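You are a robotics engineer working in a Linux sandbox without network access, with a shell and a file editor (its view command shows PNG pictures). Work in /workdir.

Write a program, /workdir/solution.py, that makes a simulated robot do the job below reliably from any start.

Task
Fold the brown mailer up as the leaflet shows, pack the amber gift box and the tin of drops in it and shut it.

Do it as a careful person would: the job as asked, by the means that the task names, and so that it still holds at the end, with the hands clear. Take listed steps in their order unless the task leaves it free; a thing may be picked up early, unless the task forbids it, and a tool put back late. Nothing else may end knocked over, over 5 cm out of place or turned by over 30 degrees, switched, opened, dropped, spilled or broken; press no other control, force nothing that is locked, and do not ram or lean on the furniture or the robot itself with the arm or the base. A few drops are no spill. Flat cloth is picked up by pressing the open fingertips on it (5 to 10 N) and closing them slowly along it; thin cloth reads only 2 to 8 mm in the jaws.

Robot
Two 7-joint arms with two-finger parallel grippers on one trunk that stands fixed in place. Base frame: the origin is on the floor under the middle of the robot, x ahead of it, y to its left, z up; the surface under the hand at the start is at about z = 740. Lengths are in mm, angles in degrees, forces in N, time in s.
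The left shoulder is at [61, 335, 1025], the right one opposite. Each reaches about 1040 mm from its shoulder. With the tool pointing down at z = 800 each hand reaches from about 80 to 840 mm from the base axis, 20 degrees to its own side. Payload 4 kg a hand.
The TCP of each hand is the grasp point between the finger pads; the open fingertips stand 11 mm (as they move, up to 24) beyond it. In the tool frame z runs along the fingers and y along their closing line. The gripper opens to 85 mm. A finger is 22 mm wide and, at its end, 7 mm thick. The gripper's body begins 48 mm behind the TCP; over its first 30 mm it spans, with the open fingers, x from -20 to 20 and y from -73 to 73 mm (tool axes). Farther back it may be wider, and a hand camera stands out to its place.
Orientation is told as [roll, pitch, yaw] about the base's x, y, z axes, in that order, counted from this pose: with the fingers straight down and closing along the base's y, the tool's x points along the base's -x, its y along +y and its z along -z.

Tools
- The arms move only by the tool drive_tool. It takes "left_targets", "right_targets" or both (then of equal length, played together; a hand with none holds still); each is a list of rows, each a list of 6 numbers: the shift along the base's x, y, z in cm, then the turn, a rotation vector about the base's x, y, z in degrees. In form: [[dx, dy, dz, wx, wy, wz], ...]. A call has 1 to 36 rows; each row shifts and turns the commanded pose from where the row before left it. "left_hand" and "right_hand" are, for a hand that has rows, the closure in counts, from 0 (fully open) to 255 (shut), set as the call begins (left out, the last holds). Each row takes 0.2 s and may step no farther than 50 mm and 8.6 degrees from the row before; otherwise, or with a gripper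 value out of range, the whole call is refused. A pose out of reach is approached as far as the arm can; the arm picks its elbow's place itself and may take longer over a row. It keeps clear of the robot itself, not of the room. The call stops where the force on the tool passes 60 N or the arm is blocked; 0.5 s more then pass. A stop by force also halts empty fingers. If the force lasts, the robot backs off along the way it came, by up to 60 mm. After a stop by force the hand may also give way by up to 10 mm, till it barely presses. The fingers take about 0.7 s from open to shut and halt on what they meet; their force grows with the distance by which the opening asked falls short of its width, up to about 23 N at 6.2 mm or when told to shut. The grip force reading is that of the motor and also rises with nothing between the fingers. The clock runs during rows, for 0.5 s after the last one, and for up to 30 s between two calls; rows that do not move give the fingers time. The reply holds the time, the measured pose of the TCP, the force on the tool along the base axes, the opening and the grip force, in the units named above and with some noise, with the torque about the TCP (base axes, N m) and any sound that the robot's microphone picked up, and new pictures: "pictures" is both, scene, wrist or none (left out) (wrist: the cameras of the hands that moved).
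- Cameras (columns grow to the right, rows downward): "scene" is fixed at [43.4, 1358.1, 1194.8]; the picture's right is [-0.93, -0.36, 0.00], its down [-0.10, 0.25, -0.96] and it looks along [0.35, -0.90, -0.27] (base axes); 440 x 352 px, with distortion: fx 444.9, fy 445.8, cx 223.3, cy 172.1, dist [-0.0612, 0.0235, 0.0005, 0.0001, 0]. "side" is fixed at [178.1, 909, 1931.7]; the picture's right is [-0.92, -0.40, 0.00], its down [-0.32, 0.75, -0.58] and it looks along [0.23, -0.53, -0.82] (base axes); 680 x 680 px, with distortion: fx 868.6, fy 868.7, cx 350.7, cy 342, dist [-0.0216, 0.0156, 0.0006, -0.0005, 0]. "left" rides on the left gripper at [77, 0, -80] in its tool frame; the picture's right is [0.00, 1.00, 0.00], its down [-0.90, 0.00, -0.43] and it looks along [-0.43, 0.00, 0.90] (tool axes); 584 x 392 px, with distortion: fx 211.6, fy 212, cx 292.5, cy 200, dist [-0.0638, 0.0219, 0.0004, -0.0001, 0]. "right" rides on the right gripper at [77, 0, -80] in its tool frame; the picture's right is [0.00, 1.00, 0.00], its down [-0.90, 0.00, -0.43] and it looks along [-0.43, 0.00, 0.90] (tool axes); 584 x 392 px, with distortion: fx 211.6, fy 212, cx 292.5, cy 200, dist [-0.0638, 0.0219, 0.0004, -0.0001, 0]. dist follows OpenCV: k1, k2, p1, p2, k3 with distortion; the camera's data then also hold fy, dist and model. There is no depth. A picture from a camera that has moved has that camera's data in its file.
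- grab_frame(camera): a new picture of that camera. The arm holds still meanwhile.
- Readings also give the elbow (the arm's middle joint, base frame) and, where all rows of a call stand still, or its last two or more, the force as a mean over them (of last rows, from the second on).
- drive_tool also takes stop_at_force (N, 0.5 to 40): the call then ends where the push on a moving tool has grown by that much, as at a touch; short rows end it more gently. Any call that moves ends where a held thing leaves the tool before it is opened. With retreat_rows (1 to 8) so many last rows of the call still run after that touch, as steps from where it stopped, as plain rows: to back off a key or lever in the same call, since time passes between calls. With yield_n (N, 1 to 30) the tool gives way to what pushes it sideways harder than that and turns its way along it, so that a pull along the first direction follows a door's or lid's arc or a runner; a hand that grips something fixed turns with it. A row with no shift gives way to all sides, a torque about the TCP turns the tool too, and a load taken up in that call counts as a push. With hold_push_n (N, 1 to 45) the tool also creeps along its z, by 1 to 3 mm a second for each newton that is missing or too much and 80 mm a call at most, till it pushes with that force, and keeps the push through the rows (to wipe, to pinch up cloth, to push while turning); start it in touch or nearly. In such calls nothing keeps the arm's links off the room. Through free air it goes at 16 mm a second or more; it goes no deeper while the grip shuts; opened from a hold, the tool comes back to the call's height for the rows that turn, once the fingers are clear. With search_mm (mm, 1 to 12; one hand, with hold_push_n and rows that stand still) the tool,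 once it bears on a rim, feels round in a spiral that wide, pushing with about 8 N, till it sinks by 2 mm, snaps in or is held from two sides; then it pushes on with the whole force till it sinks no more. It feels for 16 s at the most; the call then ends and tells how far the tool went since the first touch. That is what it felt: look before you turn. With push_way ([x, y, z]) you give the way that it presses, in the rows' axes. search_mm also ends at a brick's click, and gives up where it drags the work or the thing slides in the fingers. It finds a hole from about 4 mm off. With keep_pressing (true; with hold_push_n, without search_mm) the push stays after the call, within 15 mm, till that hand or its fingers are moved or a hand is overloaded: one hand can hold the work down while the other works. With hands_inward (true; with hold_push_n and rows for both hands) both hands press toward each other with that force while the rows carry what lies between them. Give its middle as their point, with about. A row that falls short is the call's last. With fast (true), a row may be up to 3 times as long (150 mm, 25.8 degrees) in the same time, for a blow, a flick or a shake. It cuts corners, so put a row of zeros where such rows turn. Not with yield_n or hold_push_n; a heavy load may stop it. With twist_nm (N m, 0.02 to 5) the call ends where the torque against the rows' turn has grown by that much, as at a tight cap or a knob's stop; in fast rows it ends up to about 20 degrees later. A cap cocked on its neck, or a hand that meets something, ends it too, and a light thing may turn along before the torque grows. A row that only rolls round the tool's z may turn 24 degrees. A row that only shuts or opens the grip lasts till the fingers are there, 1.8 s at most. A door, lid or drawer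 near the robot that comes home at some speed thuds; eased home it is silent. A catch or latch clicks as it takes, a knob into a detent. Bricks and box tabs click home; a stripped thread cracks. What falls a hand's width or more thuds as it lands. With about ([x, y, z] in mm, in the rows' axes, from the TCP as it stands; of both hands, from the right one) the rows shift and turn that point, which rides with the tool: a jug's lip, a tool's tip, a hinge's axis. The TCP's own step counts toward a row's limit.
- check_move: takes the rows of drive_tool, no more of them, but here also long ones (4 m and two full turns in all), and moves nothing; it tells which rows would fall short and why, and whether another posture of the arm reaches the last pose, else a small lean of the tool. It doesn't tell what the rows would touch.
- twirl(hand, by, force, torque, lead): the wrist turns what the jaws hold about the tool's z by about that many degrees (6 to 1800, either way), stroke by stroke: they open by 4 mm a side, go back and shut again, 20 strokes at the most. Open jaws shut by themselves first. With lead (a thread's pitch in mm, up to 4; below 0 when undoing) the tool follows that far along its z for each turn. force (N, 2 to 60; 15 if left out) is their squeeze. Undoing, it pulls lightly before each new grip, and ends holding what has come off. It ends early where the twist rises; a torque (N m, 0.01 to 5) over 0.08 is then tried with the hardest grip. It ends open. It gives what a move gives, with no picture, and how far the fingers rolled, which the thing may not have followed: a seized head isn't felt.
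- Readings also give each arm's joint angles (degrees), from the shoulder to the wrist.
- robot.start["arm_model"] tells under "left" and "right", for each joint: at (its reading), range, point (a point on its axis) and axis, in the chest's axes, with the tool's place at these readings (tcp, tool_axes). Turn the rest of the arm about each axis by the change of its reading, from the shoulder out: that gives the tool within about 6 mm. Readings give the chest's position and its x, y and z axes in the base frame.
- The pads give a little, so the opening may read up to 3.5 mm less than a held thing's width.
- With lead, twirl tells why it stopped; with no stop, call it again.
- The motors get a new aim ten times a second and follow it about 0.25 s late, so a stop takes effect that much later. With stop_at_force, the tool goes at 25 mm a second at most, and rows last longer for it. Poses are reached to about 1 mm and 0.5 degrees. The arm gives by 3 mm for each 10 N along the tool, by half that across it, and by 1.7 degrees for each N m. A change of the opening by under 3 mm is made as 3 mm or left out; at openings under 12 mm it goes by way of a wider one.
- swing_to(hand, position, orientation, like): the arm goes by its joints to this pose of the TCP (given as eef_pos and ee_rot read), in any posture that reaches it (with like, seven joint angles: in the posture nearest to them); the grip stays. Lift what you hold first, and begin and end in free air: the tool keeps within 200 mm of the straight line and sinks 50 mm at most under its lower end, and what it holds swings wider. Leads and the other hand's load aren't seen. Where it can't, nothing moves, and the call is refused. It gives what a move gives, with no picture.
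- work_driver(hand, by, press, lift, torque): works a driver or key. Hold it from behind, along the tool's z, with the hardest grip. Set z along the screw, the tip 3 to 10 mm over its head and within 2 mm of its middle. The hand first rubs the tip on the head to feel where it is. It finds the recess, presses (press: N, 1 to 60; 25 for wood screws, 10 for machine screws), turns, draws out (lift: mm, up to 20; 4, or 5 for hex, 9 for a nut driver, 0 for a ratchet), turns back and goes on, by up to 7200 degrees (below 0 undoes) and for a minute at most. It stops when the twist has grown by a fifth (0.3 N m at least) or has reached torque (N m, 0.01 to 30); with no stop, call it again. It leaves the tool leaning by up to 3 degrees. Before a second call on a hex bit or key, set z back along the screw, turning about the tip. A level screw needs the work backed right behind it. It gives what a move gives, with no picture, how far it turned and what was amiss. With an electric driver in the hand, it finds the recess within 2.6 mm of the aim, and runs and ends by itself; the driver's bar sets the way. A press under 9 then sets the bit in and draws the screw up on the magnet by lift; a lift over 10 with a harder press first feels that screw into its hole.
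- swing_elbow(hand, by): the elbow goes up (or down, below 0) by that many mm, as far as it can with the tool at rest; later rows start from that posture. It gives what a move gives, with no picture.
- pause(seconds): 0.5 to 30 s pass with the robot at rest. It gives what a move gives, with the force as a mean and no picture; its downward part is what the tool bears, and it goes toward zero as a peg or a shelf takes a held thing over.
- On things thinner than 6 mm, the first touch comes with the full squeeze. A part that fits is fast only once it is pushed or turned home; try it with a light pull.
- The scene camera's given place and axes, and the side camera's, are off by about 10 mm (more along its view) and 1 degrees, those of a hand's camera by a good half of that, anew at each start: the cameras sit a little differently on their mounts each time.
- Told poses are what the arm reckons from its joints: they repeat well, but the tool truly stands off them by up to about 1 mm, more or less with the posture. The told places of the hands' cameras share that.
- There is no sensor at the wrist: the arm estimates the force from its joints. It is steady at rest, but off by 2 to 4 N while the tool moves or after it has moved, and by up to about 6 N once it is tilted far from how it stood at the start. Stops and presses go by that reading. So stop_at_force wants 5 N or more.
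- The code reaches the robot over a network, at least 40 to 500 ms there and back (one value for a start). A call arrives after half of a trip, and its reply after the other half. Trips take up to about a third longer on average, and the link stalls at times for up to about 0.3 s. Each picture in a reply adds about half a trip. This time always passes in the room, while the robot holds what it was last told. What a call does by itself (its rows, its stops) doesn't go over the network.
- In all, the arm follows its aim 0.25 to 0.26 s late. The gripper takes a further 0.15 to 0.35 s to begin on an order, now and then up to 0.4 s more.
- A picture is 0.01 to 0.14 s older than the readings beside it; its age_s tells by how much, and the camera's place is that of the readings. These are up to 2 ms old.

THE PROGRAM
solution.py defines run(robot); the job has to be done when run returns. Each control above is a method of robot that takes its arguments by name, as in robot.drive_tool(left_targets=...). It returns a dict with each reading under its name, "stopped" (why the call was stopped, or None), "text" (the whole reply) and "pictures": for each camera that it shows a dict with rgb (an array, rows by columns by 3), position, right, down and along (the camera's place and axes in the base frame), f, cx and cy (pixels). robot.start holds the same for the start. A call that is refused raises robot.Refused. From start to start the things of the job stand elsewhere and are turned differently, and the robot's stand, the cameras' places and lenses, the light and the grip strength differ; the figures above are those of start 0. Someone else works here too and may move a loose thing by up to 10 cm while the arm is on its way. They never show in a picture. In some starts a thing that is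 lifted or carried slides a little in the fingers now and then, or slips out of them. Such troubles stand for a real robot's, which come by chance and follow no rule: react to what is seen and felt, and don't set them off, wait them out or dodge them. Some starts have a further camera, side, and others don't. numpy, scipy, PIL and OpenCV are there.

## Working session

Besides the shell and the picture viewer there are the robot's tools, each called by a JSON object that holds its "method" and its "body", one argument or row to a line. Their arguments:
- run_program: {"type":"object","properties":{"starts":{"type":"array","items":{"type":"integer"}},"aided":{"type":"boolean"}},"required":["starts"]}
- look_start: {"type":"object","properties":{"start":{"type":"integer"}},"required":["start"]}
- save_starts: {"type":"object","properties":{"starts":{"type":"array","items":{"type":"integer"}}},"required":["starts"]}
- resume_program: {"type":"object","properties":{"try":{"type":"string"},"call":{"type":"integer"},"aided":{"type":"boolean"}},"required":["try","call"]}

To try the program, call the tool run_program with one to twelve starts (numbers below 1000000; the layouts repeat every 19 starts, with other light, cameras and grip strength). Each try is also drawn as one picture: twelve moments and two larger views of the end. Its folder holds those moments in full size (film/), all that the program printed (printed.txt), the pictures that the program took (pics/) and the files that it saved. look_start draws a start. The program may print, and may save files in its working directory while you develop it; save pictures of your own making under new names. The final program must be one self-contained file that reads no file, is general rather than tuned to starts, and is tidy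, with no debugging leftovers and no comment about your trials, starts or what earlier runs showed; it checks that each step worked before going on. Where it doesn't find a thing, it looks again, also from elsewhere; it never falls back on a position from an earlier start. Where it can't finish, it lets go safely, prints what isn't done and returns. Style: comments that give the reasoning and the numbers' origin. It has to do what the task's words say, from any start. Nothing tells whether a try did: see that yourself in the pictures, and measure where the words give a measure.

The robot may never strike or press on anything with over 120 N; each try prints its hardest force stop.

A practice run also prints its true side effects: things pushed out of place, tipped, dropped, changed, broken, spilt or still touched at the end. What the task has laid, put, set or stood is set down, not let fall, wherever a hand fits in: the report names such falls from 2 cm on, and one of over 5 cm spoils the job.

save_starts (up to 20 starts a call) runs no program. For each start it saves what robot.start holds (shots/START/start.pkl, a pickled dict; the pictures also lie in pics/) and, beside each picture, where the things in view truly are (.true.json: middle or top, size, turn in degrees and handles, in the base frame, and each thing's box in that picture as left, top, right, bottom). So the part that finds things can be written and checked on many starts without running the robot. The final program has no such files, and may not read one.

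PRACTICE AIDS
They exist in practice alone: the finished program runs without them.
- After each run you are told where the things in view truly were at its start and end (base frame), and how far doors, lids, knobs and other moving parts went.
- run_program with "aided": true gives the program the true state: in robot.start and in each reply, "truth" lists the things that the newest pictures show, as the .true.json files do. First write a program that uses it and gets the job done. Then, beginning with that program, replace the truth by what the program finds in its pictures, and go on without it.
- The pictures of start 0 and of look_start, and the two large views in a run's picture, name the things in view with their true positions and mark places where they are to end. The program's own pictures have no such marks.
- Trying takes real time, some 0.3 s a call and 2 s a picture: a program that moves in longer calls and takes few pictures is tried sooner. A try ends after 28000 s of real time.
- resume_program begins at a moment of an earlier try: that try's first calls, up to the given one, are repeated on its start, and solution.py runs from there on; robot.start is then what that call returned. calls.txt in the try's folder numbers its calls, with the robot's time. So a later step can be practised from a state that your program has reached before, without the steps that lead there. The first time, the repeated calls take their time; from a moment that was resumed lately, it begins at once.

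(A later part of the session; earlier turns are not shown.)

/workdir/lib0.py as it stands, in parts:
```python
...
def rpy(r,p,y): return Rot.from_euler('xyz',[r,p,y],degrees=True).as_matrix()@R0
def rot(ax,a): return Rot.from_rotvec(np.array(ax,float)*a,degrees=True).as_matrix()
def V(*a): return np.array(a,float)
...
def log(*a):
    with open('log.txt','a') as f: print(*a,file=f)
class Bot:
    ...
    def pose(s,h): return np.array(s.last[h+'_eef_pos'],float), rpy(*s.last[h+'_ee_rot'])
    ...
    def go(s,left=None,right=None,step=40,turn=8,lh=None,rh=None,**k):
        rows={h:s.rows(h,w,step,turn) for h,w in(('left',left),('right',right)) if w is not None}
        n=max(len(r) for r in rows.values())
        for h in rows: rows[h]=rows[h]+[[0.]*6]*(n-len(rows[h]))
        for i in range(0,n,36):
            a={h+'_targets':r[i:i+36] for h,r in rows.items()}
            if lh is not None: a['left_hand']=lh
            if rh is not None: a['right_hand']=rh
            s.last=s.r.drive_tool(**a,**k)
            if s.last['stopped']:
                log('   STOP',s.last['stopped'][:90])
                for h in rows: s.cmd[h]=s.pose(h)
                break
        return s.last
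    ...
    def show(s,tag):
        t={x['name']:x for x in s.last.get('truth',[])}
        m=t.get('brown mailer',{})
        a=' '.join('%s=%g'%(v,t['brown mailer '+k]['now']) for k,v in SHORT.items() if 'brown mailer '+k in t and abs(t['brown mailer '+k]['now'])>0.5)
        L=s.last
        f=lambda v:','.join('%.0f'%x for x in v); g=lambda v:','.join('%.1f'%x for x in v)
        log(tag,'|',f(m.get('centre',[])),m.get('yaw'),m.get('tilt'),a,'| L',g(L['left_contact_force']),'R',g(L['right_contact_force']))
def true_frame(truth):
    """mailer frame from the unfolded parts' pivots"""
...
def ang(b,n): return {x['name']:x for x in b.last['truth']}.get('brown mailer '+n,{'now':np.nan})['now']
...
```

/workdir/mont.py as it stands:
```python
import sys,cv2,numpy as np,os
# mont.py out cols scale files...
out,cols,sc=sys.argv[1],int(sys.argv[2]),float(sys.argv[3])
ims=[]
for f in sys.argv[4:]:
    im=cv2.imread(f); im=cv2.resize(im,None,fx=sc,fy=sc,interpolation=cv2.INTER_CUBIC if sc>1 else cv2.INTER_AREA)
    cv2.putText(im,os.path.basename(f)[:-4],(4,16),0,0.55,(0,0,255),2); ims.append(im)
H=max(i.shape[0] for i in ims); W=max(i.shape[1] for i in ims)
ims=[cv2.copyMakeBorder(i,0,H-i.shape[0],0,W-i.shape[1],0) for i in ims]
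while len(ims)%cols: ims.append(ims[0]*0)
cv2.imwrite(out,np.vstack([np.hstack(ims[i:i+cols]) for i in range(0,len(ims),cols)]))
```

```bash
cd /workdir; ./lg | cut -c1-130
```

```text
== /workdir/runs/013_start24
look [4] | 431,-50,741 -89.0 0  | L -1.7,-1.5,-2.2 R 1.4,-0.3,0.5
touch [6] | 431,-50,741 -89.0 0  | L -0.9,-2.4,0.0 R -1.3,-5.3,12.1
turned20 [8] | 432,-51,741 -89.0 0  | L -0.9,-2.4,0.0 R -0.2,-1.3,8.4
turned back [10] | 431,-51,741 -89.0 0  | L -0.9,-2.3,0.1 R 0.0,0.3,10.8
drag30 [12] | 410,-53,741 -89.0 0  | L -1.1,-2.3,0.0 R 3.6,-1.5,8.1
up [13] | 409,-53,742 -89.0 0  | L -1.0,-2.3,0.0 R 2.4,-1.4,0.6
[409.44444444 -53.         740.        ] -88.8669703010766
down [16] | 409,-53,741 -89.0 0  | L -0.5,-2.0,1.2 R -2.7,-6.5,28.1
lift [19] | 409,-53,741 -89.0 0  | L 0.5,-0.1,0.2 R -2.6,-6.5,28.1
rel [20] | 409,-53,741 -89.0 0  | L 0.4,-2.0,2.3 R -2.7,-6.7,28.1
lift [24] | 409,-53,741 -89.0 0  | L -0.3,-2.1,-0.3 R -2.3,-6.4,27.5
rel [25] | 409,-53,741 -89.0 0  | L 2.6,-1.6,0.8 R -2.8,-6.7,28.3
lift [29] | 409,-53,741 -89.0 0  | L 4.0,-2.2,-0.9 R -2.4,-6.5,28.1
rel [31] | 410,-53,741 -89.0 0  | L 2.1,-1.7,-0.1 R -2.2,-6.4,27.9
== /workdir/runs/013_start27
look [2] | 412,84,741 -98.0 0  | L -1.0,1.1,0.4 R -2.5,0.8,0.7
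touch [5] | 412,84,741 -98.0 0  | L -0.9,0.9,0.4 R -1.7,0.2,1.2
turned20 [6] | 412,84,741 -98.0 0  | L -1.0,0.8,0.4 R -1.7,0.0,-1.0
turned back [8] | 412,84,741 -98.0 0  | L -1.0,0.9,0.4 R -0.6,0.6,-1.1
drag30 [10] | 412,84,741 -98.0 0  | L -1.2,0.9,0.4 R -0.8,-1.6,0.5
up [10] | 412,84,741 -98.0 0  | L -0.7,0.9,0.6 R -0.2,-2.3,-0.7
[412.38976625  83.83714221 740.        ] -98.27067540895511
down [14] | 412,84,742 -98.0 0  | L -0.3,0.3,4.1 R -2.6,1.1,2.0
lift [16] | 406,81,742 -98.0 0  | L 0.0,-0.7,-0.7 R -2.9,1.1,2.0
rel [17] | 406,81,742 -98.0 0  | L 1.0,-0.3,-1.0 R -3.1,1.5,1.9
lift [20] | 401,79,742 -98.0 0  | L 0.6,-1.0,-1.1 R -3.3,1.5,1.9
rel [22] | 401,79,742 -98.0 0  | L -0.3,-0.2,-0.4 R -3.3,1.2,1.6
lift [25] | 393,75,742 -97.0 0  | L 0.9,-1.4,-0.7 R -3.2,1.1,1.6
rel [26] | 393,75,742 -97.0 0  | L 0.4,-0.5,-0.9 R -3.3,1.3,1.6
== /workdir/runs/013_start5
look [3] | 431,-50,741 -89.0 0  | L 0.9,0.4,0.8 R -0.9,0.1,-0.1
touch [5] | 431,-50,741 -89.0 0  | L 1.5,0.4,0.9 R -0.3,-1.3,0.4
turned20 [7] | 431,-50,741 -89.0 0  | L 1.3,0.4,0.8 R -1.1,0.8,-2.3
turned back [9] | 431,-50,741 -89.0 0  | L 1.3,0.3,0.8 R -0.9,0.8,-0.8
drag30 [10] | 431,-50,741 -89.0 0  | L 1.5,0.4,0.9 R 1.1,-1.9,0.8
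up [11] | 431,-50,741 -89.0 0  | L 1.3,0.1,1.2 R -0.5,0.2,-1.6
[430.76337976 -49.63737301 740.        ] -88.9393713315698
down [15] | 431,-50,742 -89.0 0  | L -6.1,2.2,18.2 R -1.3,-0.3,-1.6
lift [18] | 429,-53,742 -90.0 0  | L 0.4,-0.9,0.4 R -0.8,0.1,-1.1
rel [20] | 429,-53,742 -90.0 0  | L -0.4,-0.9,0.1 R -0.7,-0.1,-1.5
lift [23] | 429,-53,742 -90.0 0  | L 0.5,0.8,0.2 R -0.4,0.4,-2.6
rel [24] | 429,-53,742 -90.0 0  | L 0.0,1.1,0.5 R -0.5,-0.9,-1.7
lift [28] | 429,-53,742 -90.0 0  | L 0.0,0.2,0.8 R -0.7,-0.8,-1.3
rel [30] | 429,-53,742 -90.0 0  | L 0.1,-0.5,0.1 R -0.6,-1.1,-0.5
== /workdir/runs/013_start8
look [3] | 412,84,741 -98.0 0  | L 1.6,1.8,1.1 R -0.7,-1.5,1.8
touch [6] | 412,84,741 -98.0 0  | L 1.6,1.7,1.1 R -1.5,0.3,0.9
turned20 [7] | 412,84,741 -98.0 0  | L 1.4,1.7,1.0 R -1.2,-0.8,-1.1
turned back [9] | 412,84,741 -98.0 0  | L 1.3,1.8,1.0 R -0.4,-0.3,0.3
drag30 [10] | 412,84,741 -98.0 0  | L 1.4,1.7,0.9 R 0.5,0.6,0.7
up [11] | 412,84,741 -98.0 0  | L 1.3,2.0,1.0 R -0.2,1.0,0.0
[412.37972024  83.87332252 740.        ] -98.26353399648275
down [15] | 413,84,742 -98.0 0  | L -2.4,1.5,13.0 R -0.8,0.7,0.7
lift [17] | 405,81,742 -98.0 0  | L 1.6,-0.9,-0.7 R -0.9,0.7,0.9
rel [19] | 405,81,742 -98.0 0  | L 1.4,-0.5,-0.4 R -0.9,0.9,0.7
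lift [23] | 393,75,742 -97.0 0  | L 0.4,0.1,-0.3 R -1.1,0.7,0.7
rel [24] | 393,75,742 -97.0 0  | L 2.3,-1.6,0.4 R -1.2,0.7,0.5
lift [28] | 393,75,742 -97.0 0  | L -0.1,-0.5,0.6 R -1.2,0.6,0.5
rel [29] | 393,75,742 -97.0 0  | L 0.4,-1.1,1.2 R -1.3,0.9,0.8
```

```bash
cd /workdir; cat runs/013_start5/calls.txt | cut -c1-300 | head -12; ls runs/013_start5 runs/013_start5/film; python3 mont.py view/a.png 2 0.5 runs/013_start5/film.png runs/013_start24/film.png
```

```text
1 2.8 s drive_tool
2 4.1 s drive_tool
3 5.1 s drive_tool
4 6.8 s drive_tool
5 8.6 s drive_tool
6 10.2 s drive_tool
7 11.0 s drive_tool
8 13.8 s drive_tool
9 15.0 s drive_tool
10 17.7 s drive_tool
11 19.7 s drive_tool
12 20.8 s drive_tool
runs/013_start5:
calls.txt
film
film.png
log.txt
pics
printed.txt
solution.py

runs/013_start5/film:
00_0s.png
01_5s.png
02_5s.png
03_10s.png
04_10s.png
05_18s.png
06_18s.png
07_23s.png
08_23s.png
09_28s.png
10_28s.png
11_31s.png
```

View /workdir/runs/013_start5/film.png

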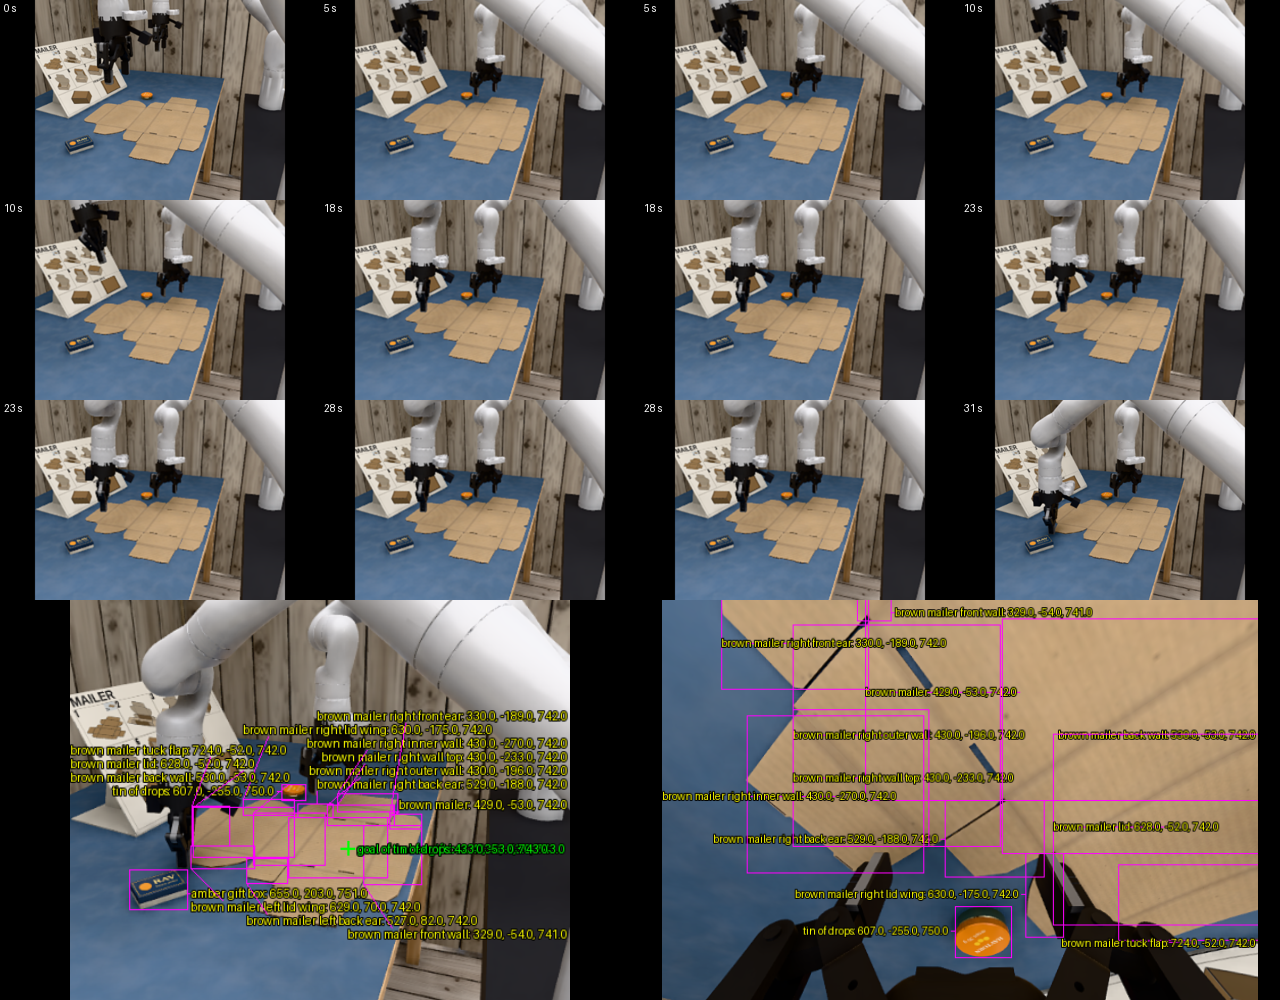

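```bash
cd /workdir; cat lib0.py > solution.py; cat >> solution.py <<'E'
def run(robot):
    b=Bot(robot)
    c,yaw,M=true_frame(robot.start['truth']); ps=yaw+90
    W=lambda u,v,z: c+M@V(u,v,z)
    def P(u,v,z,R,t=(0,0,24)): return (W(u,v,z)-R@V(*t),R)
    H=lambda u,v,z,a=0:P(u,v,z,rpy(0,0,ps-90+a),(0,0,11))
    b.go(left=[P(-130,200,260,rpy(0,20,ps))],right=[H(0,-15,120)],lh=255,rh=0)
    log(b.last['text'][:1500]); log(b.cmd['right'][0])
    log(robot.check_move(right_targets=[[0,0,-5,0,0,-40],[0,0,0,0,0,-90],[0,0,0,0,0,-90]]))
    b.go(right=[H(0,-15,100)]); log(b.last['text'][:600])
E
```

```text
(no output)
```

{"method": "run_program", "body": {
  "starts": [5],
  "aided": true
}}

```text
start 5: the program ran to its end; ended at 4 s after 3 calls; force stops 0; side effects: none; picture: runs/014_start5/film.png
truly, at the start (base frame, mm): brown mailer middle [431.0, -50.0, 741.0], turned -89.0 degrees; amber gift box middle [655.0, 203.0, 751.0], turned -127.0 degrees; brown mailer inside top [435.0, -50.0, 743.0], turned -89.0 degrees; tin of drops middle [607.0, -255.0, 750.0], turned -81.0 degrees; brown mailer left inner wall middle [427.0, 167.0, 741.0], turned to 0.0 degrees (shut 90.0, open 0.0); brown mailer right back ear middle [533.0, -183.0, 741.0], turned to 0.0 degrees (shut 90.0, open 0.0); brown mailer right inner wall middle [435.0, -266.0, 741.0], turned to 0.0 degrees (shut 90.0, open 0.0); brown mailer left wall top middle [427.0, 130.0, 741.0], turned to 0.0 degrees (shut 90.0, open 0.0); brown mailer left back ear middle [527.0, 87.0, 741.0], turned to 0.0 degrees (shut 90.0, open 0.0); brown mailer right wall top middle [434.0, -230.0, 741.0], turned to 0.0 degrees (shut 90.0, open 0.0); brown mailer left outer wall middle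 [428.0, 93.0, 741.0], turned to 0.0 degrees (shut 90.0, open 0.0); brown mailer right lid wing middle [634.0, -168.0, 741.0], turned to 0.0 degrees (shut 90.0, open 0.0); brown mailer right outer wall middle [434.0, -192.0, 741.0], turned to 0.0 degrees (shut 90.0, open 0.0); brown mailer left lid wing middle [629.0, 77.0, 741.0], turned to 0.0 degrees (shut 90.0, open 0.0); brown mailer left front ear middle [329.0, 83.0, 741.0], turned to -0.0 degrees (shut 90.0, open 0.0); brown mailer right front ear middle [334.0, -187.0, 741.0], turned to -0.0 degrees (shut 90.0, open 0.0)
truly, at the end (base frame, mm): brown mailer middle [431.0, -50.0, 741.0], turned -89.0 degrees; amber gift box middle [655.0, 203.0, 751.0], turned -127.0 degrees; brown mailer inside top [435.0, -50.0, 743.0], turned -89.0 degrees; tin of drops middle [607.0, -255.0, 750.0], turned -81.0 degrees; brown mailer right back ear middle [533.0, -183.0, 741.0], turned to 0.0 degrees (shut 90.0, open 0.0); brown mailer right outer wall middle [434.0, -192.0, 741.0], turned to 0.0 degrees (shut 90.0, open 0.0); brown mailer right wall top middle [434.0, -230.0, 741.0], turned to 0.0 degrees (shut 90.0, open 0.0); brown mailer right inner wall middle [435.0, -266.0, 741.0], turned to 0.0 degrees (shut 90.0, open 0.0); brown mailer right lid wing middle [634.0, -168.0, 741.0], turned to 0.0 degrees (shut 90.0, open 0.0); brown mailer back wall middle [531.0, -48.0, 741.0], turned to -0.0 degrees (shut 90.0, open 0.0); brown mailer right front ear middle [334.0, -187.0, 741.0], turned to -0.0 degrees (shut 90.0, open 0.0); brown mailer lid middle [630.0, -46.0, 741.0], turned to -0.0 degrees (shut 90.0, open 0.0); brown mailer left lid wing middle [629.0, 77.0, 741.0], turned to 0.0 degrees (shut 90.0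, open 0.0); brown mailer front wall middle [331.0, -52.0, 741.0], turned to 0.0 degrees (shut 90.0, open 0.0); brown mailer left back ear middle [527.0, 87.0, 741.0], turned to 0.0 degrees (shut 90.0, open 0.0); brown mailer tuck flap middle [726.0, -44.0, 741.0], turned to -0.0 degrees (shut 90.0, open 0.0)
truly, parts that move: brown mailer left inner wall turns from 90 (shut) to 0 (open) degrees: 0 at the start, 0 to 0 on the way, 0 at the end; brown mailer right back ear turns from 90 (shut) to 0 (open) degrees: 0 at the start, 0 to 0 on the way, 0 at the end; brown mailer right inner wall turns from 90 (shut) to 0 (open) degrees: 0 at the start, 0 to 0 on the way, 0 at the end; brown mailer left wall top turns from 90 (shut) to 0 (open) degrees: 0 at the start, 0 to 0 on the way, 0 at the end; brown mailer left back ear turns from 90 (shut) to 0 (open) degrees: 0 at the start, 0 to 0 on the way, 0 at the end; brown mailer right wall top turns from 90 (shut) to 0 (open) degrees: 0 at the start, 0 to 0 on the way, 0 at the end; brown mailer left outer wall turns from 90 (shut) to 0 (open) degrees: 0 at the start, 0 to 0 on the way, 0 at the end; brown mailer right lid wing turns from 90 (shut) to 0 (open) degrees: 0 at the start, 0 to 0 on the way, 0 at the end
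```

```bash
cd /workdir; ./lg | cut -c1-1200 | grep -v "^truth"
```

```text
== /workdir/runs/014_start5
time_s: 2.8
left_eef_pos: [609.2, 106.0, 1014.5]
left_ee_rot: [-0.6, 15.3, 0.8]
left_contact_force: [1.1, 0.1, 0.7]
left_ft_torque: [0.15, 0.24, -0.16]
left_grip_width: 0.0
left_grip_force: 11.0
left_joint angles: [18.6, 59.4, -3.5, 17.1, -3.5, 117.5, 157.2]
left_elbow: [404.7, 220.0, 1239.0]
left hand out of reach, approached as far as the arm can: row 5 (row 5: joint 6 at its end (1 is at the shoulder); short by 36.0 mm and 5.0 degrees)
right_eef_pos: [494.7, -194.7, 932.4]
right_ee_rot: [-0.1, 0.0, -37.2]
right_contact_force: [-1.3, 0.7, -0.7]
right_ft_torque: [0.03, -0.26, 0.09]
right_grip_width: 85.2
right_grip_force: 0.0
right_joint angles: [-14.6, 35.8, -51.1, 93.3, 30.0, 65.7, 98.8]
right_elbow: [292.8, -397.8, 1368.9]
left joints allow a turn about the tool's z of: [20.0, -330.0]
right joints allow a turn about the tool's z of: [360.0, -110.0]
chest position: [0.0, 0.0, 1024.8]
chest axes: [[1.0, 0.0, 0.0], [0.0, 1.0, 0.0], [0.0, 0.0, 1.0]]
[415.71708037 -50.00382327 871.        ]
{'stopped': None, 'text': 'every row is in reach', 'every row is in reach': '', 'truth': [{'name': 'brown mailer', 'centre': [431.0, -50.0, 741.0], 'size': [216.0, 133.0, 3.0], 'yaw': -89.0, 'tilt': 0, 'foot_top_z': [740.0, 743.0]}, {'name': 'amber gift box', 'centre': [655.0, 203.0, 751.0], 'size': [75.0, 50.0, 22.0], 'yaw': -127.0, 'tilt': 0, 'foot_top_z': [740.0, 762.0]}, {'name': 'brown mailer inside', 'top': [435.0, -50.0, 743.0], 'size': [172.0, 106.0], 'yaw': -89.0}, {'name': 'tin of drops', 'centre': [607.0, -255.0, 750.0], 'size': [54.0, 54.0, 20.0], 'yaw': -81.0, 'tilt': 0, 'foot_top_z': [740.0, 760.0]}, {'name': 'brown mailer right back ear', 'centre': [533.0, -183.0, 741.0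], 'handles': [[529.0, -207.0, 741.0]], 'moves': 'turns', 'axis': [-1.0, -0.02, 0.0], 'pivot': [534.0, -153.0, 741.0], 'now': 0.0, 'shut_open': [90.0, 0.0]}, {'name': 'brown mailer right outer wall', 'centre': [434.0, -192.0, 741.0], 'moves': 'turns', 'axis': [-1.0, -0.02, 0.0], 'pivot': [433.0, -158.0, 741.0], 'now': 0.0, 'shut_open': [90.0, 0.0]}, {'name': 'brown mailer right wall top', 'centre': [434.0, -230.0, 741.0], 'moves': 'turns', 'axis': [-1.0, -0.02, 0.0], 'pivot': [434.0, -226.0, 741.0], 'n
time_s: 3.6
left_eef_pos: [609.1, 106.8, 1014.5]
left_ee_rot: [-0.6, 15.3, 0.8]
left_contact_force: [0.9, 0.4, 0.9]
left_ft_torque: [0.14, 0.2, -0.14]
left_grip_width: 0.0
left_grip_force: 11.0
left_joint angles: [18.5, 59.3, -3.6, 17.2, -3.4, 117.4, 157.1]
left_elbow: [405.3, 220.0, 1239.9]
right_eef_pos: [495.3, -194.5, 911.8]
right_ee_rot: [-0.1, 0.1, -37.0]
right_contact_force: [0.4, -0.5, 0.4]
right_ft_torque: [0.01, -0.17, 0.11]
right_grip_width: 85.2
right_grip_force: 0.0
right_joint angles: [-14.0, 37.4, -50.0, 95.0, 31.4, 62.9, 97.9]
right_elbow: [302.0, -398.0, 1362.0]
right joints a
```

```bash
cd /workdir; python3 -c "
import mujoco; print(mujoco.__version__)"; for g in egl osmesa glfw; do MUJOCO_GL=$g timeout 20 python3 -c "
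import mujoco
m=mujoco.MjModel.from_xml_string('<mujoco><worldbody><geom size=\"1\"/></worldbody></mujoco>')
r=mujoco.Renderer(m,100,100); print('$g ok')" 2>&1 | tail -1; done; pip list 2>/dev/null | head -40; nproc; uptime
```

```text
3.10.0
AttributeError: 'NoneType' object has no attribute 'eglQueryString'
AttributeError: 'NoneType' object has no attribute 'glGetError'
mujoco.FatalError: an OpenGL platform library has not been loaded into this process, this most likely means that a valid OpenGL context has not been created before mjr_makeContext was called
2
 08:11:44 up  2:06,  0 users,  load average: 0.04, 0.01, 0.00
```

```bash
cd /workdir; python3 - <<'E'
s=open('lib0.py').read()
s=s.replace("""            if s.last['stopped']:
""","""            far=[l for l in s.last['text'].split('\\n') if 'reach' in l or 'short' in l]
            if far:
                log('   FAR',far)
                for h in rows: s.cmd[h]=s.pose(h)
                break
            if s.last['stopped']:
""")
open('lib0.py','w').write(s)
E
cat lib0.py > solution.py; cat >> solution.py <<'E'
def run(robot):
    t0=time.time()
    b=Bot(robot)
    c,yaw,M=true_frame(robot.start['truth']); ps=yaw+90
    W=lambda u,v,z: c+M@V(u,v,z)
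    def P(u,v,z,R,t=(0,0,24)): return (W(u,v,z)-R@V(*t),R)
    def rd(tag): b.show('%s [%.0f]'%(tag,b.last['time_s']))
    R=rpy(0,0,ps)
    b.go(left=[P(-140,170,170,R)],right=[P(140,170,170,R)],pictures='wrist'); rd('look')
    def D(z,a=0,dv=0):
        m=rot([0,0,1],a); return {h:[P(*(m@V(u,0,z)+V(0,dv,0)),rpy(0,0,ps+a))] for h,u in (('left',-212),('right',212))}
    b.go(**D(12),lh=255,rh=255); b.go(**D(-3),step=8); rd('touch')
    b.go(**D(-3,8,-20),step=10); rd('turn8 -20')
    b.go(**D(-3,-ps,-40),step=10); rd('turn -40')
    b.go(**D(20,-ps,-40),step=20); rd('up')
    c,yaw,M=true_frame(b.last['truth']); ps=yaw+90; log(c,yaw)
    Rl=rpy(0,0,ps+19); H=lambda z:P(-30,0,z,rpy(12,0,ps))
    def E(th,d,dz=-1):
        t=np.radians(th); r=180-d*0.95
        return P(-132+d*0.32,66.7+r*np.cos(t),r*np.sin(t)+dz,Rl,(11,0,24))
    b.go(left=[E(0,-7,20)],right=[H(20)])
    b.go(left=[E(0,-7)],right=[H(-10)],step=10); rd('down')
    for k in range(3):
        b.go(left=[E(0,6)]); rd('pre')
        b.go(left=[E(4,6),E(10,7),E(18,9),E(26,11),E(34,13)]); rd('lift')
        b.go(left=[E(26,10),E(20,-10),E(0,-7,30)]); rd('rel')
        if ang(b,'back wall')+0.6*ang(b,'lid')>5: break
        b.go(left=[E(0,-7)],step=15)
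    else: return
    Rs=rpy(-50,0,ps)
    def S(th,u=-66,r=215):
        t=np.radians(th); cs,sn=np.cos(t),np.sin(t)
        o=1.5+11*sn+(30*cs if cs>0 else -5.4*cs)
        return P(u,66.7+r*cs+o*sn,max(6,1.5+r*sn-o*cs),Rs)
    b.go(left=[P(-125,285,50,Rs),S(0,-110)]); b.go(left=[S(0)],step=15); rd('under')
    def arc(a,e): return [S(t) for t in np.linspace(a,e,int(abs(a-e)/8)+2)[1:]]
    cur=0
    for a in (15,25,35,50,65,80,70,55,40):
        b.go(left=arc(cur,a)); rd('S%d'%a); cur=a
    O=lambda z:P(200,0,z,rpy(20,0,ps))
    b.go(right=[H(30),O(30),O(8)]); b.go(right=[O(-9)],step=8); rd('side hold')
    for a in (55,70,85,110,135,160,150,130,110,90,80,110,140,165,178,165,140,115,100,88):
        b.go(left=arc(cur,a)); rd('S%d'%a); cur=a
    b.go(left=[S(cur,-200),P(-260,60,200,rpy(-20,0,ps))],right=[O(60),P(230,20,300,rpy(0,0,ps-90))],rh=0); rd('free')
    B,L=np.radians(ang(b,'back wall')),np.radians(ang(b,'back wall')+ang(b,'lid'))
    v=66.7+67.3*np.cos(B)+175*np.cos(L); z=67.3*np.sin(B)+175*np.sin(L)
    G=lambda v,z:P(0,v,z,rpy(0,0,ps-90),(0,0,12))
    b.go(right=[G(v,300),G(v,z)]); b.go(right=[G(v,z)]*5,rh=255); rd('pinch %.1f'%b.last['right_grip_width'])
    for dz in (40,80,120):
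        b.go(right=[G(v,z+dz)],step=20); rd('lift%d'%dz)
    b.go(right=[G(v,z)],step=25); rd('down')
    b.go(right=[G(v,z)]*3+[G(v,z+60)],rh=0); rd('open')
    b.go(left=[b.cmd['left']],pictures='both')
    log('real',time.time()-t0,'sim',b.last['time_s'])
E
```

```text
(no output)
```

{"method": "run_program", "body": {
  "starts": [5,8,27],
  "aided": true
}}

```text
start 5: the program ran to its end; ended at 30 s after 20 calls; force stops 0; side effects: gift mailer is still touched; picture: runs/015_start5/film.png
truly, at the start (base frame, mm): brown mailer middle [431.0, -50.0, 741.0], turned -89.0 degrees; amber gift box middle [655.0, 203.0, 751.0], turned -127.0 degrees; brown mailer inside top [435.0, -50.0, 743.0], turned -89.0 degrees; tin of drops middle [607.0, -255.0, 750.0], turned -81.0 degrees; brown mailer left inner wall middle [427.0, 167.0, 741.0], turned to 0.0 degrees (shut 90.0, open 0.0); brown mailer right back ear middle [533.0, -183.0, 741.0], turned to 0.0 degrees (shut 90.0, open 0.0); brown mailer right inner wall middle [435.0, -266.0, 741.0], turned to 0.0 degrees (shut 90.0, open 0.0); brown mailer left wall top middle [427.0, 130.0, 741.0], turned to 0.0 degrees (shut 90.0, open 0.0); brown mailer left back ear middle [527.0, 87.0, 741.0], turned to 0.0 degrees (shut 90.0, open 0.0); brown mailer right wall top middle [434.0, -230.0, 741.0], turned to 0.0 degrees (shut 90.0, open 0.0); brown mailer left outer wall middle [428.0, 93.0, 741.0], turned to 0.0 degrees (shut 90.0, open 0.0); brown mailer right lid wing middle [634.0, -168.0, 741.0], turned to 0.0 degrees (shut 90.0, open 0.0); brown mailer right outer wall middle [434.0, -192.0, 741.0], turned to 0.0 degrees (shut 90.0, open 0.0); brown mailer left lid wing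 middle [629.0, 77.0, 741.0], turned to 0.0 degrees (shut 90.0, open 0.0); brown mailer left front ear middle [329.0, 83.0, 741.0], turned to -0.0 degrees (shut 90.0, open 0.0); brown mailer right front ear middle [334.0, -187.0, 741.0], turned to -0.0 degrees (shut 90.0, open 0.0)
truly, at the end (base frame, mm): brown mailer middle [405.0, -50.0, 741.0], turned -90.0 degrees; amber gift box middle [655.0, 203.0, 751.0], turned -127.0 degrees; brown mailer inside top [409.0, -50.0, 743.0], turned -90.0 degrees; tin of drops middle [607.0, -255.0, 750.0], turned -81.0 degrees; brown mailer left lid wing middle [604.0, 74.0, 750.0], turned to 0.8 degrees (shut 90.0, open 0.0); brown mailer front wall middle [305.0, -51.0, 742.0], turned to 0.0 degrees (shut 90.0, open 0.0); brown mailer back wall middle [506.0, -50.0, 741.0], turned to 0.0 degrees (shut 90.0, open 0.0); brown mailer left outer wall middle [404.0, 92.0, 742.0], turned to 0.0 degrees (shut 90.0, open 0.0); brown mailer tuck flap middle [699.0, -48.0, 761.0], turned to -0.0 degrees (shut 90.0, open 0.0); brown mailer left front ear middle [305.0, 84.0, 742.0], turned to 0.0 degrees (shut 90.0, open 0.0); brown mailer left back ear middle [503.0, 85.0, 742.0], turned to 0.0 degrees (shut 90.0, open 0.0); brown mailer lid middle [604.0, -49.0, 749.0], turned to 7.0 degrees (shut 90.0, open 0.0); brown mailer left wall top middle [404.0, 129.0, 742.0], turned to -0.1 degrees (shut 90.0, open 0.0); brown mailer right outer wall middle [406.0, -193.0, 742.0], turned to 0.0 degrees (shut 90.0, open 0.0); brown mailer right front ear middle [307.0, -186.0, 742.0], turned to 0.0 degrees (shut 90.0, open 0.0); brown mailer right back ear middle [505.0, -185.0, 742.0], turned to 0.0 degrees (shut 90.0, open 0.0)
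truly, parts that move: brown mailer left inner wall turns from 90 (shut) to 0 (open) degrees: 0 at the start, 0 to 0.1 on the way, 0.1 at the end; brown mailer right back ear turns from 90 (shut) to 0 (open) degrees: 0 at the start, 0 to 0 on the way, 0 at the end; brown mailer right inner wall turns from 90 (shut) to 0 (open) degrees: 0 at the start, 0 to 0.1 on the way, 0 at the end; brown mailer left wall top turns from 90 (shut) to 0 (open) degrees: 0 at the start, -0.1 to 0 on the way, -0.1 at the end; brown mailer left back ear turns from 90 (shut) to 0 (open) degrees: 0 at the start, 0 to 0 on the way, 0 at the end; brown mailer right wall top turns from 90 (shut) to 0 (open) degrees: 0 at the start, -0.1 to 0 on the way, -0 at the end; brown mailer left outer wall turns from 90 (shut) to 0 (open) degrees: 0 at the start, 0 to 0 on the way, 0 at the end; brown mailer right lid wing turns from 90 (shut) to 0 (open) degrees: 0 at the start, 0 to 0 on the way, 0 at the end

start 8: the program ran to its end; ended at 28 s after 20 calls; force stops 0; side effects: gift mailer is still touched; picture: runs/015_start8/film.png
truly, at the start (base frame, mm): brown mailer middle [412.0, 84.0, 741.0], turned -98.0 degrees; amber gift box middle [599.0, 293.0, 751.0], turned -24.0 degrees; brown mailer inside top [416.0, 83.0, 743.0], turned -98.0 degrees; tin of drops middle [470.0, -227.0, 750.0], turned 62.0 degrees; brown mailer left back ear middle [530.0, 203.0, 741.0], turned to 0.0 degrees (shut 90.0, open 0.0); brown mailer left outer wall middle [433.0, 225.0, 741.0], turned to 0.0 degrees (shut 90.0, open 0.0); brown mailer left wall top middle [438.0, 262.0, 741.0], turned to 0.0 degrees (shut 90.0, open 0.0); brown mailer right back ear middle [491.0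, -64.0, 741.0], turned to 0.0 degrees (shut 90.0, open 0.0); brown mailer left inner wall middle [444.0, 298.0, 741.0], turned to 0.0 degrees (shut 90.0, open 0.0); brown mailer right lid wing middle [593.0, -66.0, 741.0], turned to 0.0 degrees (shut 90.0, open 0.0); brown mailer right wall top middle [386.0, -94.0, 741.0], turned to 0.0 degrees (shut 90.0, open 0.0); brown mailer right inner wall middle [381.0, -131.0, 741.0], turned to 0.0 degrees (shut 90.0, open 0.0); brown mailer left lid wing middle [628.0, 176.0, 741.0], turned to 0.0 degrees (shut 90.0, open 0.0); brown mailer right outer wall middle [392.0, -57.0, 741.0], turned to 0.0 degrees (shut 90.0, open 0.0); brown mailer left front ear middle [334.0, 232.0, 741.0], turned to -0.0 degrees (shut 90.0, open 0.0); brown mailer back wall middle [512.0, 69.0, 741.0], turned to -0.0 degrees (shut 90.0, open 0.0)
truly, at the end (base frame, mm): brown mailer middle [385.0, 89.0, 741.0], turned -93.0 degrees; amber gift box middle [599.0, 293.0, 751.0], turned -24.0 degrees; brown mailer inside top [389.0, 89.0, 743.0], turned -93.0 degrees; tin of drops middle [470.0, -227.0, 750.0], turned 62.0 degrees; brown mailer left lid wing middle [591.0, 202.0, 752.0], turned to 1.6 degrees (shut 90.0, open 0.0); brown mailer back wall middle [486.0, 84.0, 741.0], turned to -0.0 degrees (shut 90.0, open 0.0); brown mailer front wall middle [285.0, 94.0, 742.0], turned to 0.0 degrees (shut 90.0, open 0.0); brown mailer left outer wall middle [392.0, 231.0, 742.0], turned to 0.0 degrees (shut 90.0, open 0.0); brown mailer tuck flap middle [678.0, 75.0, 764.0], turned to -0.0 degrees (shut 90.0, open 0.0); brown mailer left back ear middle [491.0, 219.0, 742.0], turned to 0.0 degrees (shut 90.0, open 0.0); brown mailer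 left front ear middle [293.0, 229.0, 742.0], turned to 0.0 degrees (shut 90.0, open 0.0); brown mailer lid middle [584.0, 80.0, 751.0], turned to 8.2 degrees (shut 90.0, open 0.0); brown mailer left wall top middle [394.0, 269.0, 742.0], turned to -0.0 degrees (shut 90.0, open 0.0); brown mailer right outer wall middle [379.0, -53.0, 742.0], turned to 0.0 degrees (shut 90.0, open 0.0); brown mailer right back ear middle [478.0, -50.0, 742.0], turned to 0.0 degrees (shut 90.0, open 0.0); brown mailer right front ear middle [280.0, -41.0, 742.0], turned to 0.0 degrees (shut 90.0, open 0.0)
truly, parts that move: brown mailer left back ear turns from 90 (shut) to 0 (open) degrees: 0 at the start, 0 to 0 on the way, 0 at the end; brown mailer left outer wall turns from 90 (shut) to 0 (open) degrees: 0 at the start, 0 to 0 on the way, 0 at the end; brown mailer left wall top turns from 90 (shut) to 0 (open) degrees: 0 at the start, -0.1 to 0 on the way, -0 at the end; brown mailer right back ear turns from 90 (shut) to 0 (open) degrees: 0 at the start, 0 to 0 on the way, 0 at the end; brown mailer left inner wall turns from 90 (shut) to 0 (open) degrees: 0 at the start, 0 to 0.1 on the way, 0 at the end; brown mailer right lid wing turns from 90 (shut) to 0 (open) degrees: 0 at the start, 0 to 0 on the way, 0 at the end; brown mailer right wall top turns from 90 (shut) to 0 (open) degrees: 0 at the start, -0.1 to 0 on the way, -0 at the end; brown mailer right inner wall turns from 90 (shut) to 0 (open) degrees: 0 at the start, 0 to 0.1 on the way, 0 at the end

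start 27: the program ran to its end; ended at 28 s after 20 calls; force stops 0; side effects: gift mailer is still touched; picture: runs/015_start27/film.png
truly, at the start (base frame, mm): brown mailer middle [412.0, 84.0, 741.0], turned -98.0 degrees; amber gift box middle [599.0, 294.0, 751.0], turned -24.0 degrees; brown mailer inside top [416.0, 83.0, 743.0], turned -98.0 degrees; tin of drops middle [470.0, -227.0, 750.0], turned 62.0 degrees; brown mailer left wall top middle [438.0, 262.0, 741.0], turned to 0.0 degrees (shut 90.0, open 0.0); brown mailer left outer wall middle [433.0, 225.0, 741.0], turned to 0.0 degrees (shut 90.0, open 0.0); brown mailer left back ear middle [530.0, 203.0, 741.0], turned to 0.0 degrees (shut 90.0, open 0.0); brown mailer left inner wall middle [443.0, 298.0, 741.0], turned to 0.0 degrees (shut 90.0, open 0.0); brown mailer right inner wall middle [381.0, -130.0, 741.0], turned to 0.0 degrees (shut 90.0, open 0.0); brown mailer right wall top middle [387.0, -94.0, 741.0], turned to 0.0 degrees (shut 90.0, open 0.0); brown mailer right back ear middle [491.0, -64.0, 741.0], turned to 0.0 degrees (shut 90.0, open 0.0); brown mailer left front ear middle [333.0, 232.0, 741.0], turned to -0.0 degrees (shut 90.0, open 0.0); brown mailer right outer wall middle [392.0, -57.0, 741.0], turned to 0.0 degrees (shut 90.0, open 0.0); brown mailer left lid wing middle [628.0, 176.0, 741.0], turned to 0.0 degrees (shut 90.0, open 0.0); brown mailer back wall middle [512.0, 69.0, 741.0], turned to -0.0 degrees (shut 90.0, open 0.0); brown mailer right lid wing middle [593.0, -66.0, 741.0], turned to 0.0 degrees (shut 90.0, open 0.0)
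truly, at the end (base frame, mm): brown mailer middle [385.0, 89.0, 741.0], turned -93.0 degrees; amber gift box middle [599.0, 294.0, 751.0], turned -24.0 degrees; brown mailer inside top [389.0, 89.0, 743.0], turned -93.0 degrees; tin of drops middle [470.0, -227.0, 750.0], turned 62.0 degrees; brown mailer left lid wing middle [590.0, 202.0, 751.0], turned to 0.8 degrees (shut 90.0, open 0.0); brown mailer front wall middle [285.0, 93.0, 742.0], turned to 0.0 degrees (shut 90.0, open 0.0); brown mailer back wall middle [486.0, 84.0, 741.0], turned to -0.0 degrees (shut 90.0, open 0.0); brown mailer left outer wall middle [392.0, 231.0, 742.0], turned to 0.0 degrees (shut 90.0, open 0.0); brown mailer tuck flap middle [678.0, 76.0, 764.0], turned to -0.0 degrees (shut 90.0, open 0.0); brown mailer left front ear middle [292.0, 228.0, 742.0], turned to 0.0 degrees (shut 90.0, open 0.0); brown mailer left back ear middle [490.0, 219.0, 742.0], turned to 0.0 degrees (shut 90.0, open 0.0); brown mailer lid middle [584.0, 80.0, 751.0], turned to 8.1 degrees (shut 90.0, open 0.0); brown mailer left wall top middle [393.0, 269.0, 742.0], turned to -0.0 degrees (shut 90.0, open 0.0); brown mailer right outer wall middle [379.0, -53.0, 742.0], turned to 0.0 degrees (shut 90.0, open 0.0); brown mailer right front ear middle [280.0, -41.0, 742.0], turned to 0.0 degrees (shut 90.0, open 0.0); brown mailer right back ear middle [478.0, -50.0, 742.0], turned to 0.0 degrees (shut 90.0, open 0.0)
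truly, parts that move: brown mailer left wall top turns from 90 (shut) to 0 (open) degrees: 0 at the start, -0.1 to 0 on the way, -0 at the end; brown mailer left outer wall turns from 90 (shut) to 0 (open) degrees: 0 at the start, 0 to 0 on the way, 0 at the end; brown mailer left back ear turns from 90 (shut) to 0 (open) degrees: 0 at the start, 0 to 0 on the way, 0 at the end; brown mailer left inner wall turns from 90 (shut) to 0 (open) degrees: 0 at the start, 0 to 0.1 on the way, 0 at the end; brown mailer right inner wall turns from 90 (shut) to 0 (open) degrees: 0 at the start, 0 to 0.1 on the way, 0 at the end; brown mailer right wall top turns from 90 (shut) to 0 (open) degrees: 0 at the start, -0.1 to 0 on the way, -0 at the end; brown mailer right back ear turns from 90 (shut) to 0 (open) degrees: 0 at the start, 0 to 0 on the way, 0 at the end; brown mailer left front ear turns from 90 (shut) to 0 (open) degrees: -0 at the start, -0 to -0 on the way, 0 at the end
```

```bash
cd /workdir; ./lg | cut -c1-150
```

```text
== /workdir/runs/015_start27
look [2] | 412,84,741 -98.0 0  | L 0.8,0.0,0.4 R -1.8,-0.1,0.3
touch [5] | 412,84,742 -98.0 0  | L -2.0,0.2,16.2 R -4.2,-0.6,14.7
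turn8 -20 [7] | 402,86,742 -93.0 0  | L 6.9,-0.9,10.7 R -6.0,-0.7,11.8
turn -40 [8] | 387,88,742 -93.0 0  | L 6.7,-1.1,13.3 R 3.5,0.0,10.6
up [9] | 385,89,742 -93.0 0  | L 1.0,0.7,-1.5 R -1.2,0.3,-1.6
[385.07913239  89.0015567  740.        ] -92.5671827216594
down [12] | 385,89,741 -93.0 0  | L -0.3,1.3,3.2 R -5.2,-4.4,23.3
pre [13] | 385,89,741 -93.0 0  | L 9.0,3.1,0.3 R -5.6,-4.9,24.7
lift [15] | 385,89,741 -93.0 0 B=9.5 lid=33.6 Lw=14.6 | L 6.5,3.8,1.8 R -5.5,-4.9,24.5
rel [16] | 385,89,741 -93.0 0 lid=7.2 | L 0.1,0.3,-1.2 R -5.4,-4.6,24.1
pre [18] | 385,89,741 -93.0 0 lid=7.5 | L 6.3,1.4,-0.2 R -5.4,-4.6,24.2
lift [20] | 385,89,741 -93.0 0 B=15.2 lid=32.1 Lw=8.7 | L 3.4,1.3,-0.4 R -5.2,-4.5,23.7
rel [21] | 385,89,741 -93.0 0 lid=7.8 Lw=0.8 | L -0.8,-0.5,-0.1 R -5.3,-4.4,23.9
pre [23] | 385,89,741 -93.0 0 lid=8.2 Lw=0.8 | L 7.4,0.3,-0.3 R -5.4,-4.6,24.3
lift [25] | 385,89,741 -93.0 0 B=15.8 lid=31.7 Lw=8.1 | L 3.3,0.5,-1.7 R -5.2,-4.7,24.3
rel [27] | 385,89,741 -93.0 0 lid=8.1 Lw=0.8 | L 0.7,-0.8,-1.0 R -5.2,-4.5,24.1
== /workdir/runs/015_start5
look [1] | 431,-50,741 -89.0 0  | L 1.0,0.3,0.1 R -1.8,-0.7,1.4
touch [5] | 431,-50,742 -89.0 0  | L -1.5,1.8,14.6 R -3.0,-2.5,14.4
turn8 -20 [6] | 419,-50,742 -84.0 0  | L 6.9,1.8,12.1 R -2.7,-2.6,13.0
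turn -40 [8] | 406,-51,742 -89.0 0  | L -3.4,-0.7,15.8 R 4.5,-1.7,13.2
up [9] | 405,-51,742 -90.0 0  | L 0.7,0.0,0.2 R 0.2,-0.3,-0.8
[405.08734589 -50.69930656 740.        ] -89.65162964473514
down [12] | 405,-51,741 -90.0 0  | L -0.9,0.6,3.3 R -4.2,-7.0,27.5
pre [13] | 405,-51,741 -90.0 0  | L 6.5,0.8,-0.2 R -4.1,-7.0,27.7
lift [15] | 405,-51,741 -90.0 0 B=11 lid=31.4 Lw=13.9 | L 6.3,2.8,3.1 R -4.1,-7.1,27.8
rel [17] | 405,-51,741 -90.0 0 lid=6.5 | L 0.4,-0.4,0.4 R -4.2,-7.0,27.7
pre [19] | 405,-51,741 -90.0 0 lid=6.5 | L 5.7,1.2,2.2 R -4.2,-6.9,27.6
lift [20] | 405,-51,741 -90.0 0 B=16.1 lid=29.6 Lw=9.6 | L 4.1,2.2,-0.3 R -4.0,-6.9,27.7
rel [23] | 405,-51,741 -90.0 0 lid=6.7 Lw=0.8 | L 0.3,-0.3,0.5 R -4.1,-6.5,27.5
pre [25] | 405,-50,741 -90.0 0 lid=6.8 Lw=0.7 | L 6.5,0.6,0.7 R -4.2,-6.8,27.8
lift [26] | 405,-50,741 -90.0 0 B=16.7 lid=29.1 Lw=8.8 | L 2.6,2.1,-0.6 R -3.9,-6.8,27.8
rel [28] | 405,-50,741 -90.0 0 lid=7 Lw=0.8 | L 0.0,0.2,0.5 R -4.0,-6.6,27.2
== /workdir/runs/015_start8
look [2] | 412,84,741 -98.0 0  | L 2.1,0.8,0.6 R -0.6,-0.7,0.6
touch [5] | 412,84,742 -98.0 0  | L -0.1,1.0,15.8 R -2.6,-1.8,15.4
turn8 -20 [7] | 401,86,742 -93.0 0  | L 9.2,-0.4,12.9 R -4.3,-0.9,15.6
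turn -40 [8] | 387,89,742 -93.0 0  | L 8.8,-1.6,15.2 R 2.5,-1.4,13.1
up [9] | 385,89,742 -93.0 0  | L 2.2,-0.3,-0.3 R -0.5,-0.4,0.4
[385.32825579  88.98249298 740.        ] -92.69832814938613
down [12] | 385,89,741 -93.0 0  | L 1.4,-1.5,4.0 R -5.6,-7.0,24.1
pre [13] | 385,89,741 -93.0 0  | L 10.8,-0.9,1.2 R -5.8,-7.2,24.5
lift [15] | 385,89,741 -93.0 0 B=9 lid=34.2 Lw=15.1 | L 7.4,4.1,1.7 R -5.8,-7.5,24.8
rel [16] | 385,89,741 -93.0 0 lid=7.3 Lw=0.8 | L 2.4,-1.7,1.3 R -5.6,-6.9,24.4
pre [18] | 385,89,741 -93.0 0 lid=7.6 Lw=0.8 | L 9.0,1.1,1.4 R -5.8,-7.0,24.5
lift [20] | 385,89,741 -93.0 0 B=15.5 lid=32 Lw=8.9 | L 5.7,1.1,-0.8 R -5.8,-7.1,24.5
rel [21] | 385,89,741 -93.0 0 lid=7.8 Lw=1.6 | L 1.7,0.4,-1.0 R -5.8,-7.1,24.4
pre [23] | 385,89,741 -93.0 0 lid=8.1 Lw=1.5 | L 7.9,1.0,0.8 R -5.9,-7.0,24.7
lift [25] | 385,89,741 -93.0 0 B=15.5 lid=32 Lw=8.5 | L 2.6,0.8,-0.2 R -5.6,-6.9,23.9
rel [26] | 385,89,741 -93.0 0 lid=8.2 Lw=1.6 | L 2.0,-1.7,-1.3 R -5.5,-6.8,24.1
```

```bash
cd /workdir; python3 - <<'E'
s=open('solution.py').read()
s=s.replace("[E(4,6),E(10,7),E(18,9),E(26,11),E(34,13)]","[E(4,6),E(10,6),E(18,6),E(26,6),E(34,6),E(42,6)]")
s=s.replace("b.go(left=[E(26,10),E(20,-10),E(0,-7,30)])","b.go(left=[E(34,6),E(26,5),E(20,4),E(16,0),E(14,-10),E(0,-7,30)])")
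s=s.replace("ang(b,'lid')>5","ang(b,'lid')>3.5")
s=s.replace("b.go(**D(-3),step=8); rd('touch')","b.go(**D(-1),step=8); rd('touch')")
s=s.replace("""    b.go(**D(-3,8,-20),step=10); rd('turn8 -20')
    b.go(**D(-3,-ps,-40),step=10); rd('turn -40')
""","""    b.go(**D(-1,-ps,-40),step=10); rd('turn -40'); log(b.pose('left')[0]-b.cmd['left'][0],b.pose('right')[0]-b.cmd['right'][0])
""")
s=s.replace("rd('pre')","rd('pre'); log(b.pose('left')[0]-b.cmd['left'][0],b.pose('right')[0]-b.cmd['right'][0])")
open('solution.py','w').write(s)
E
```

```text
(no output)
```

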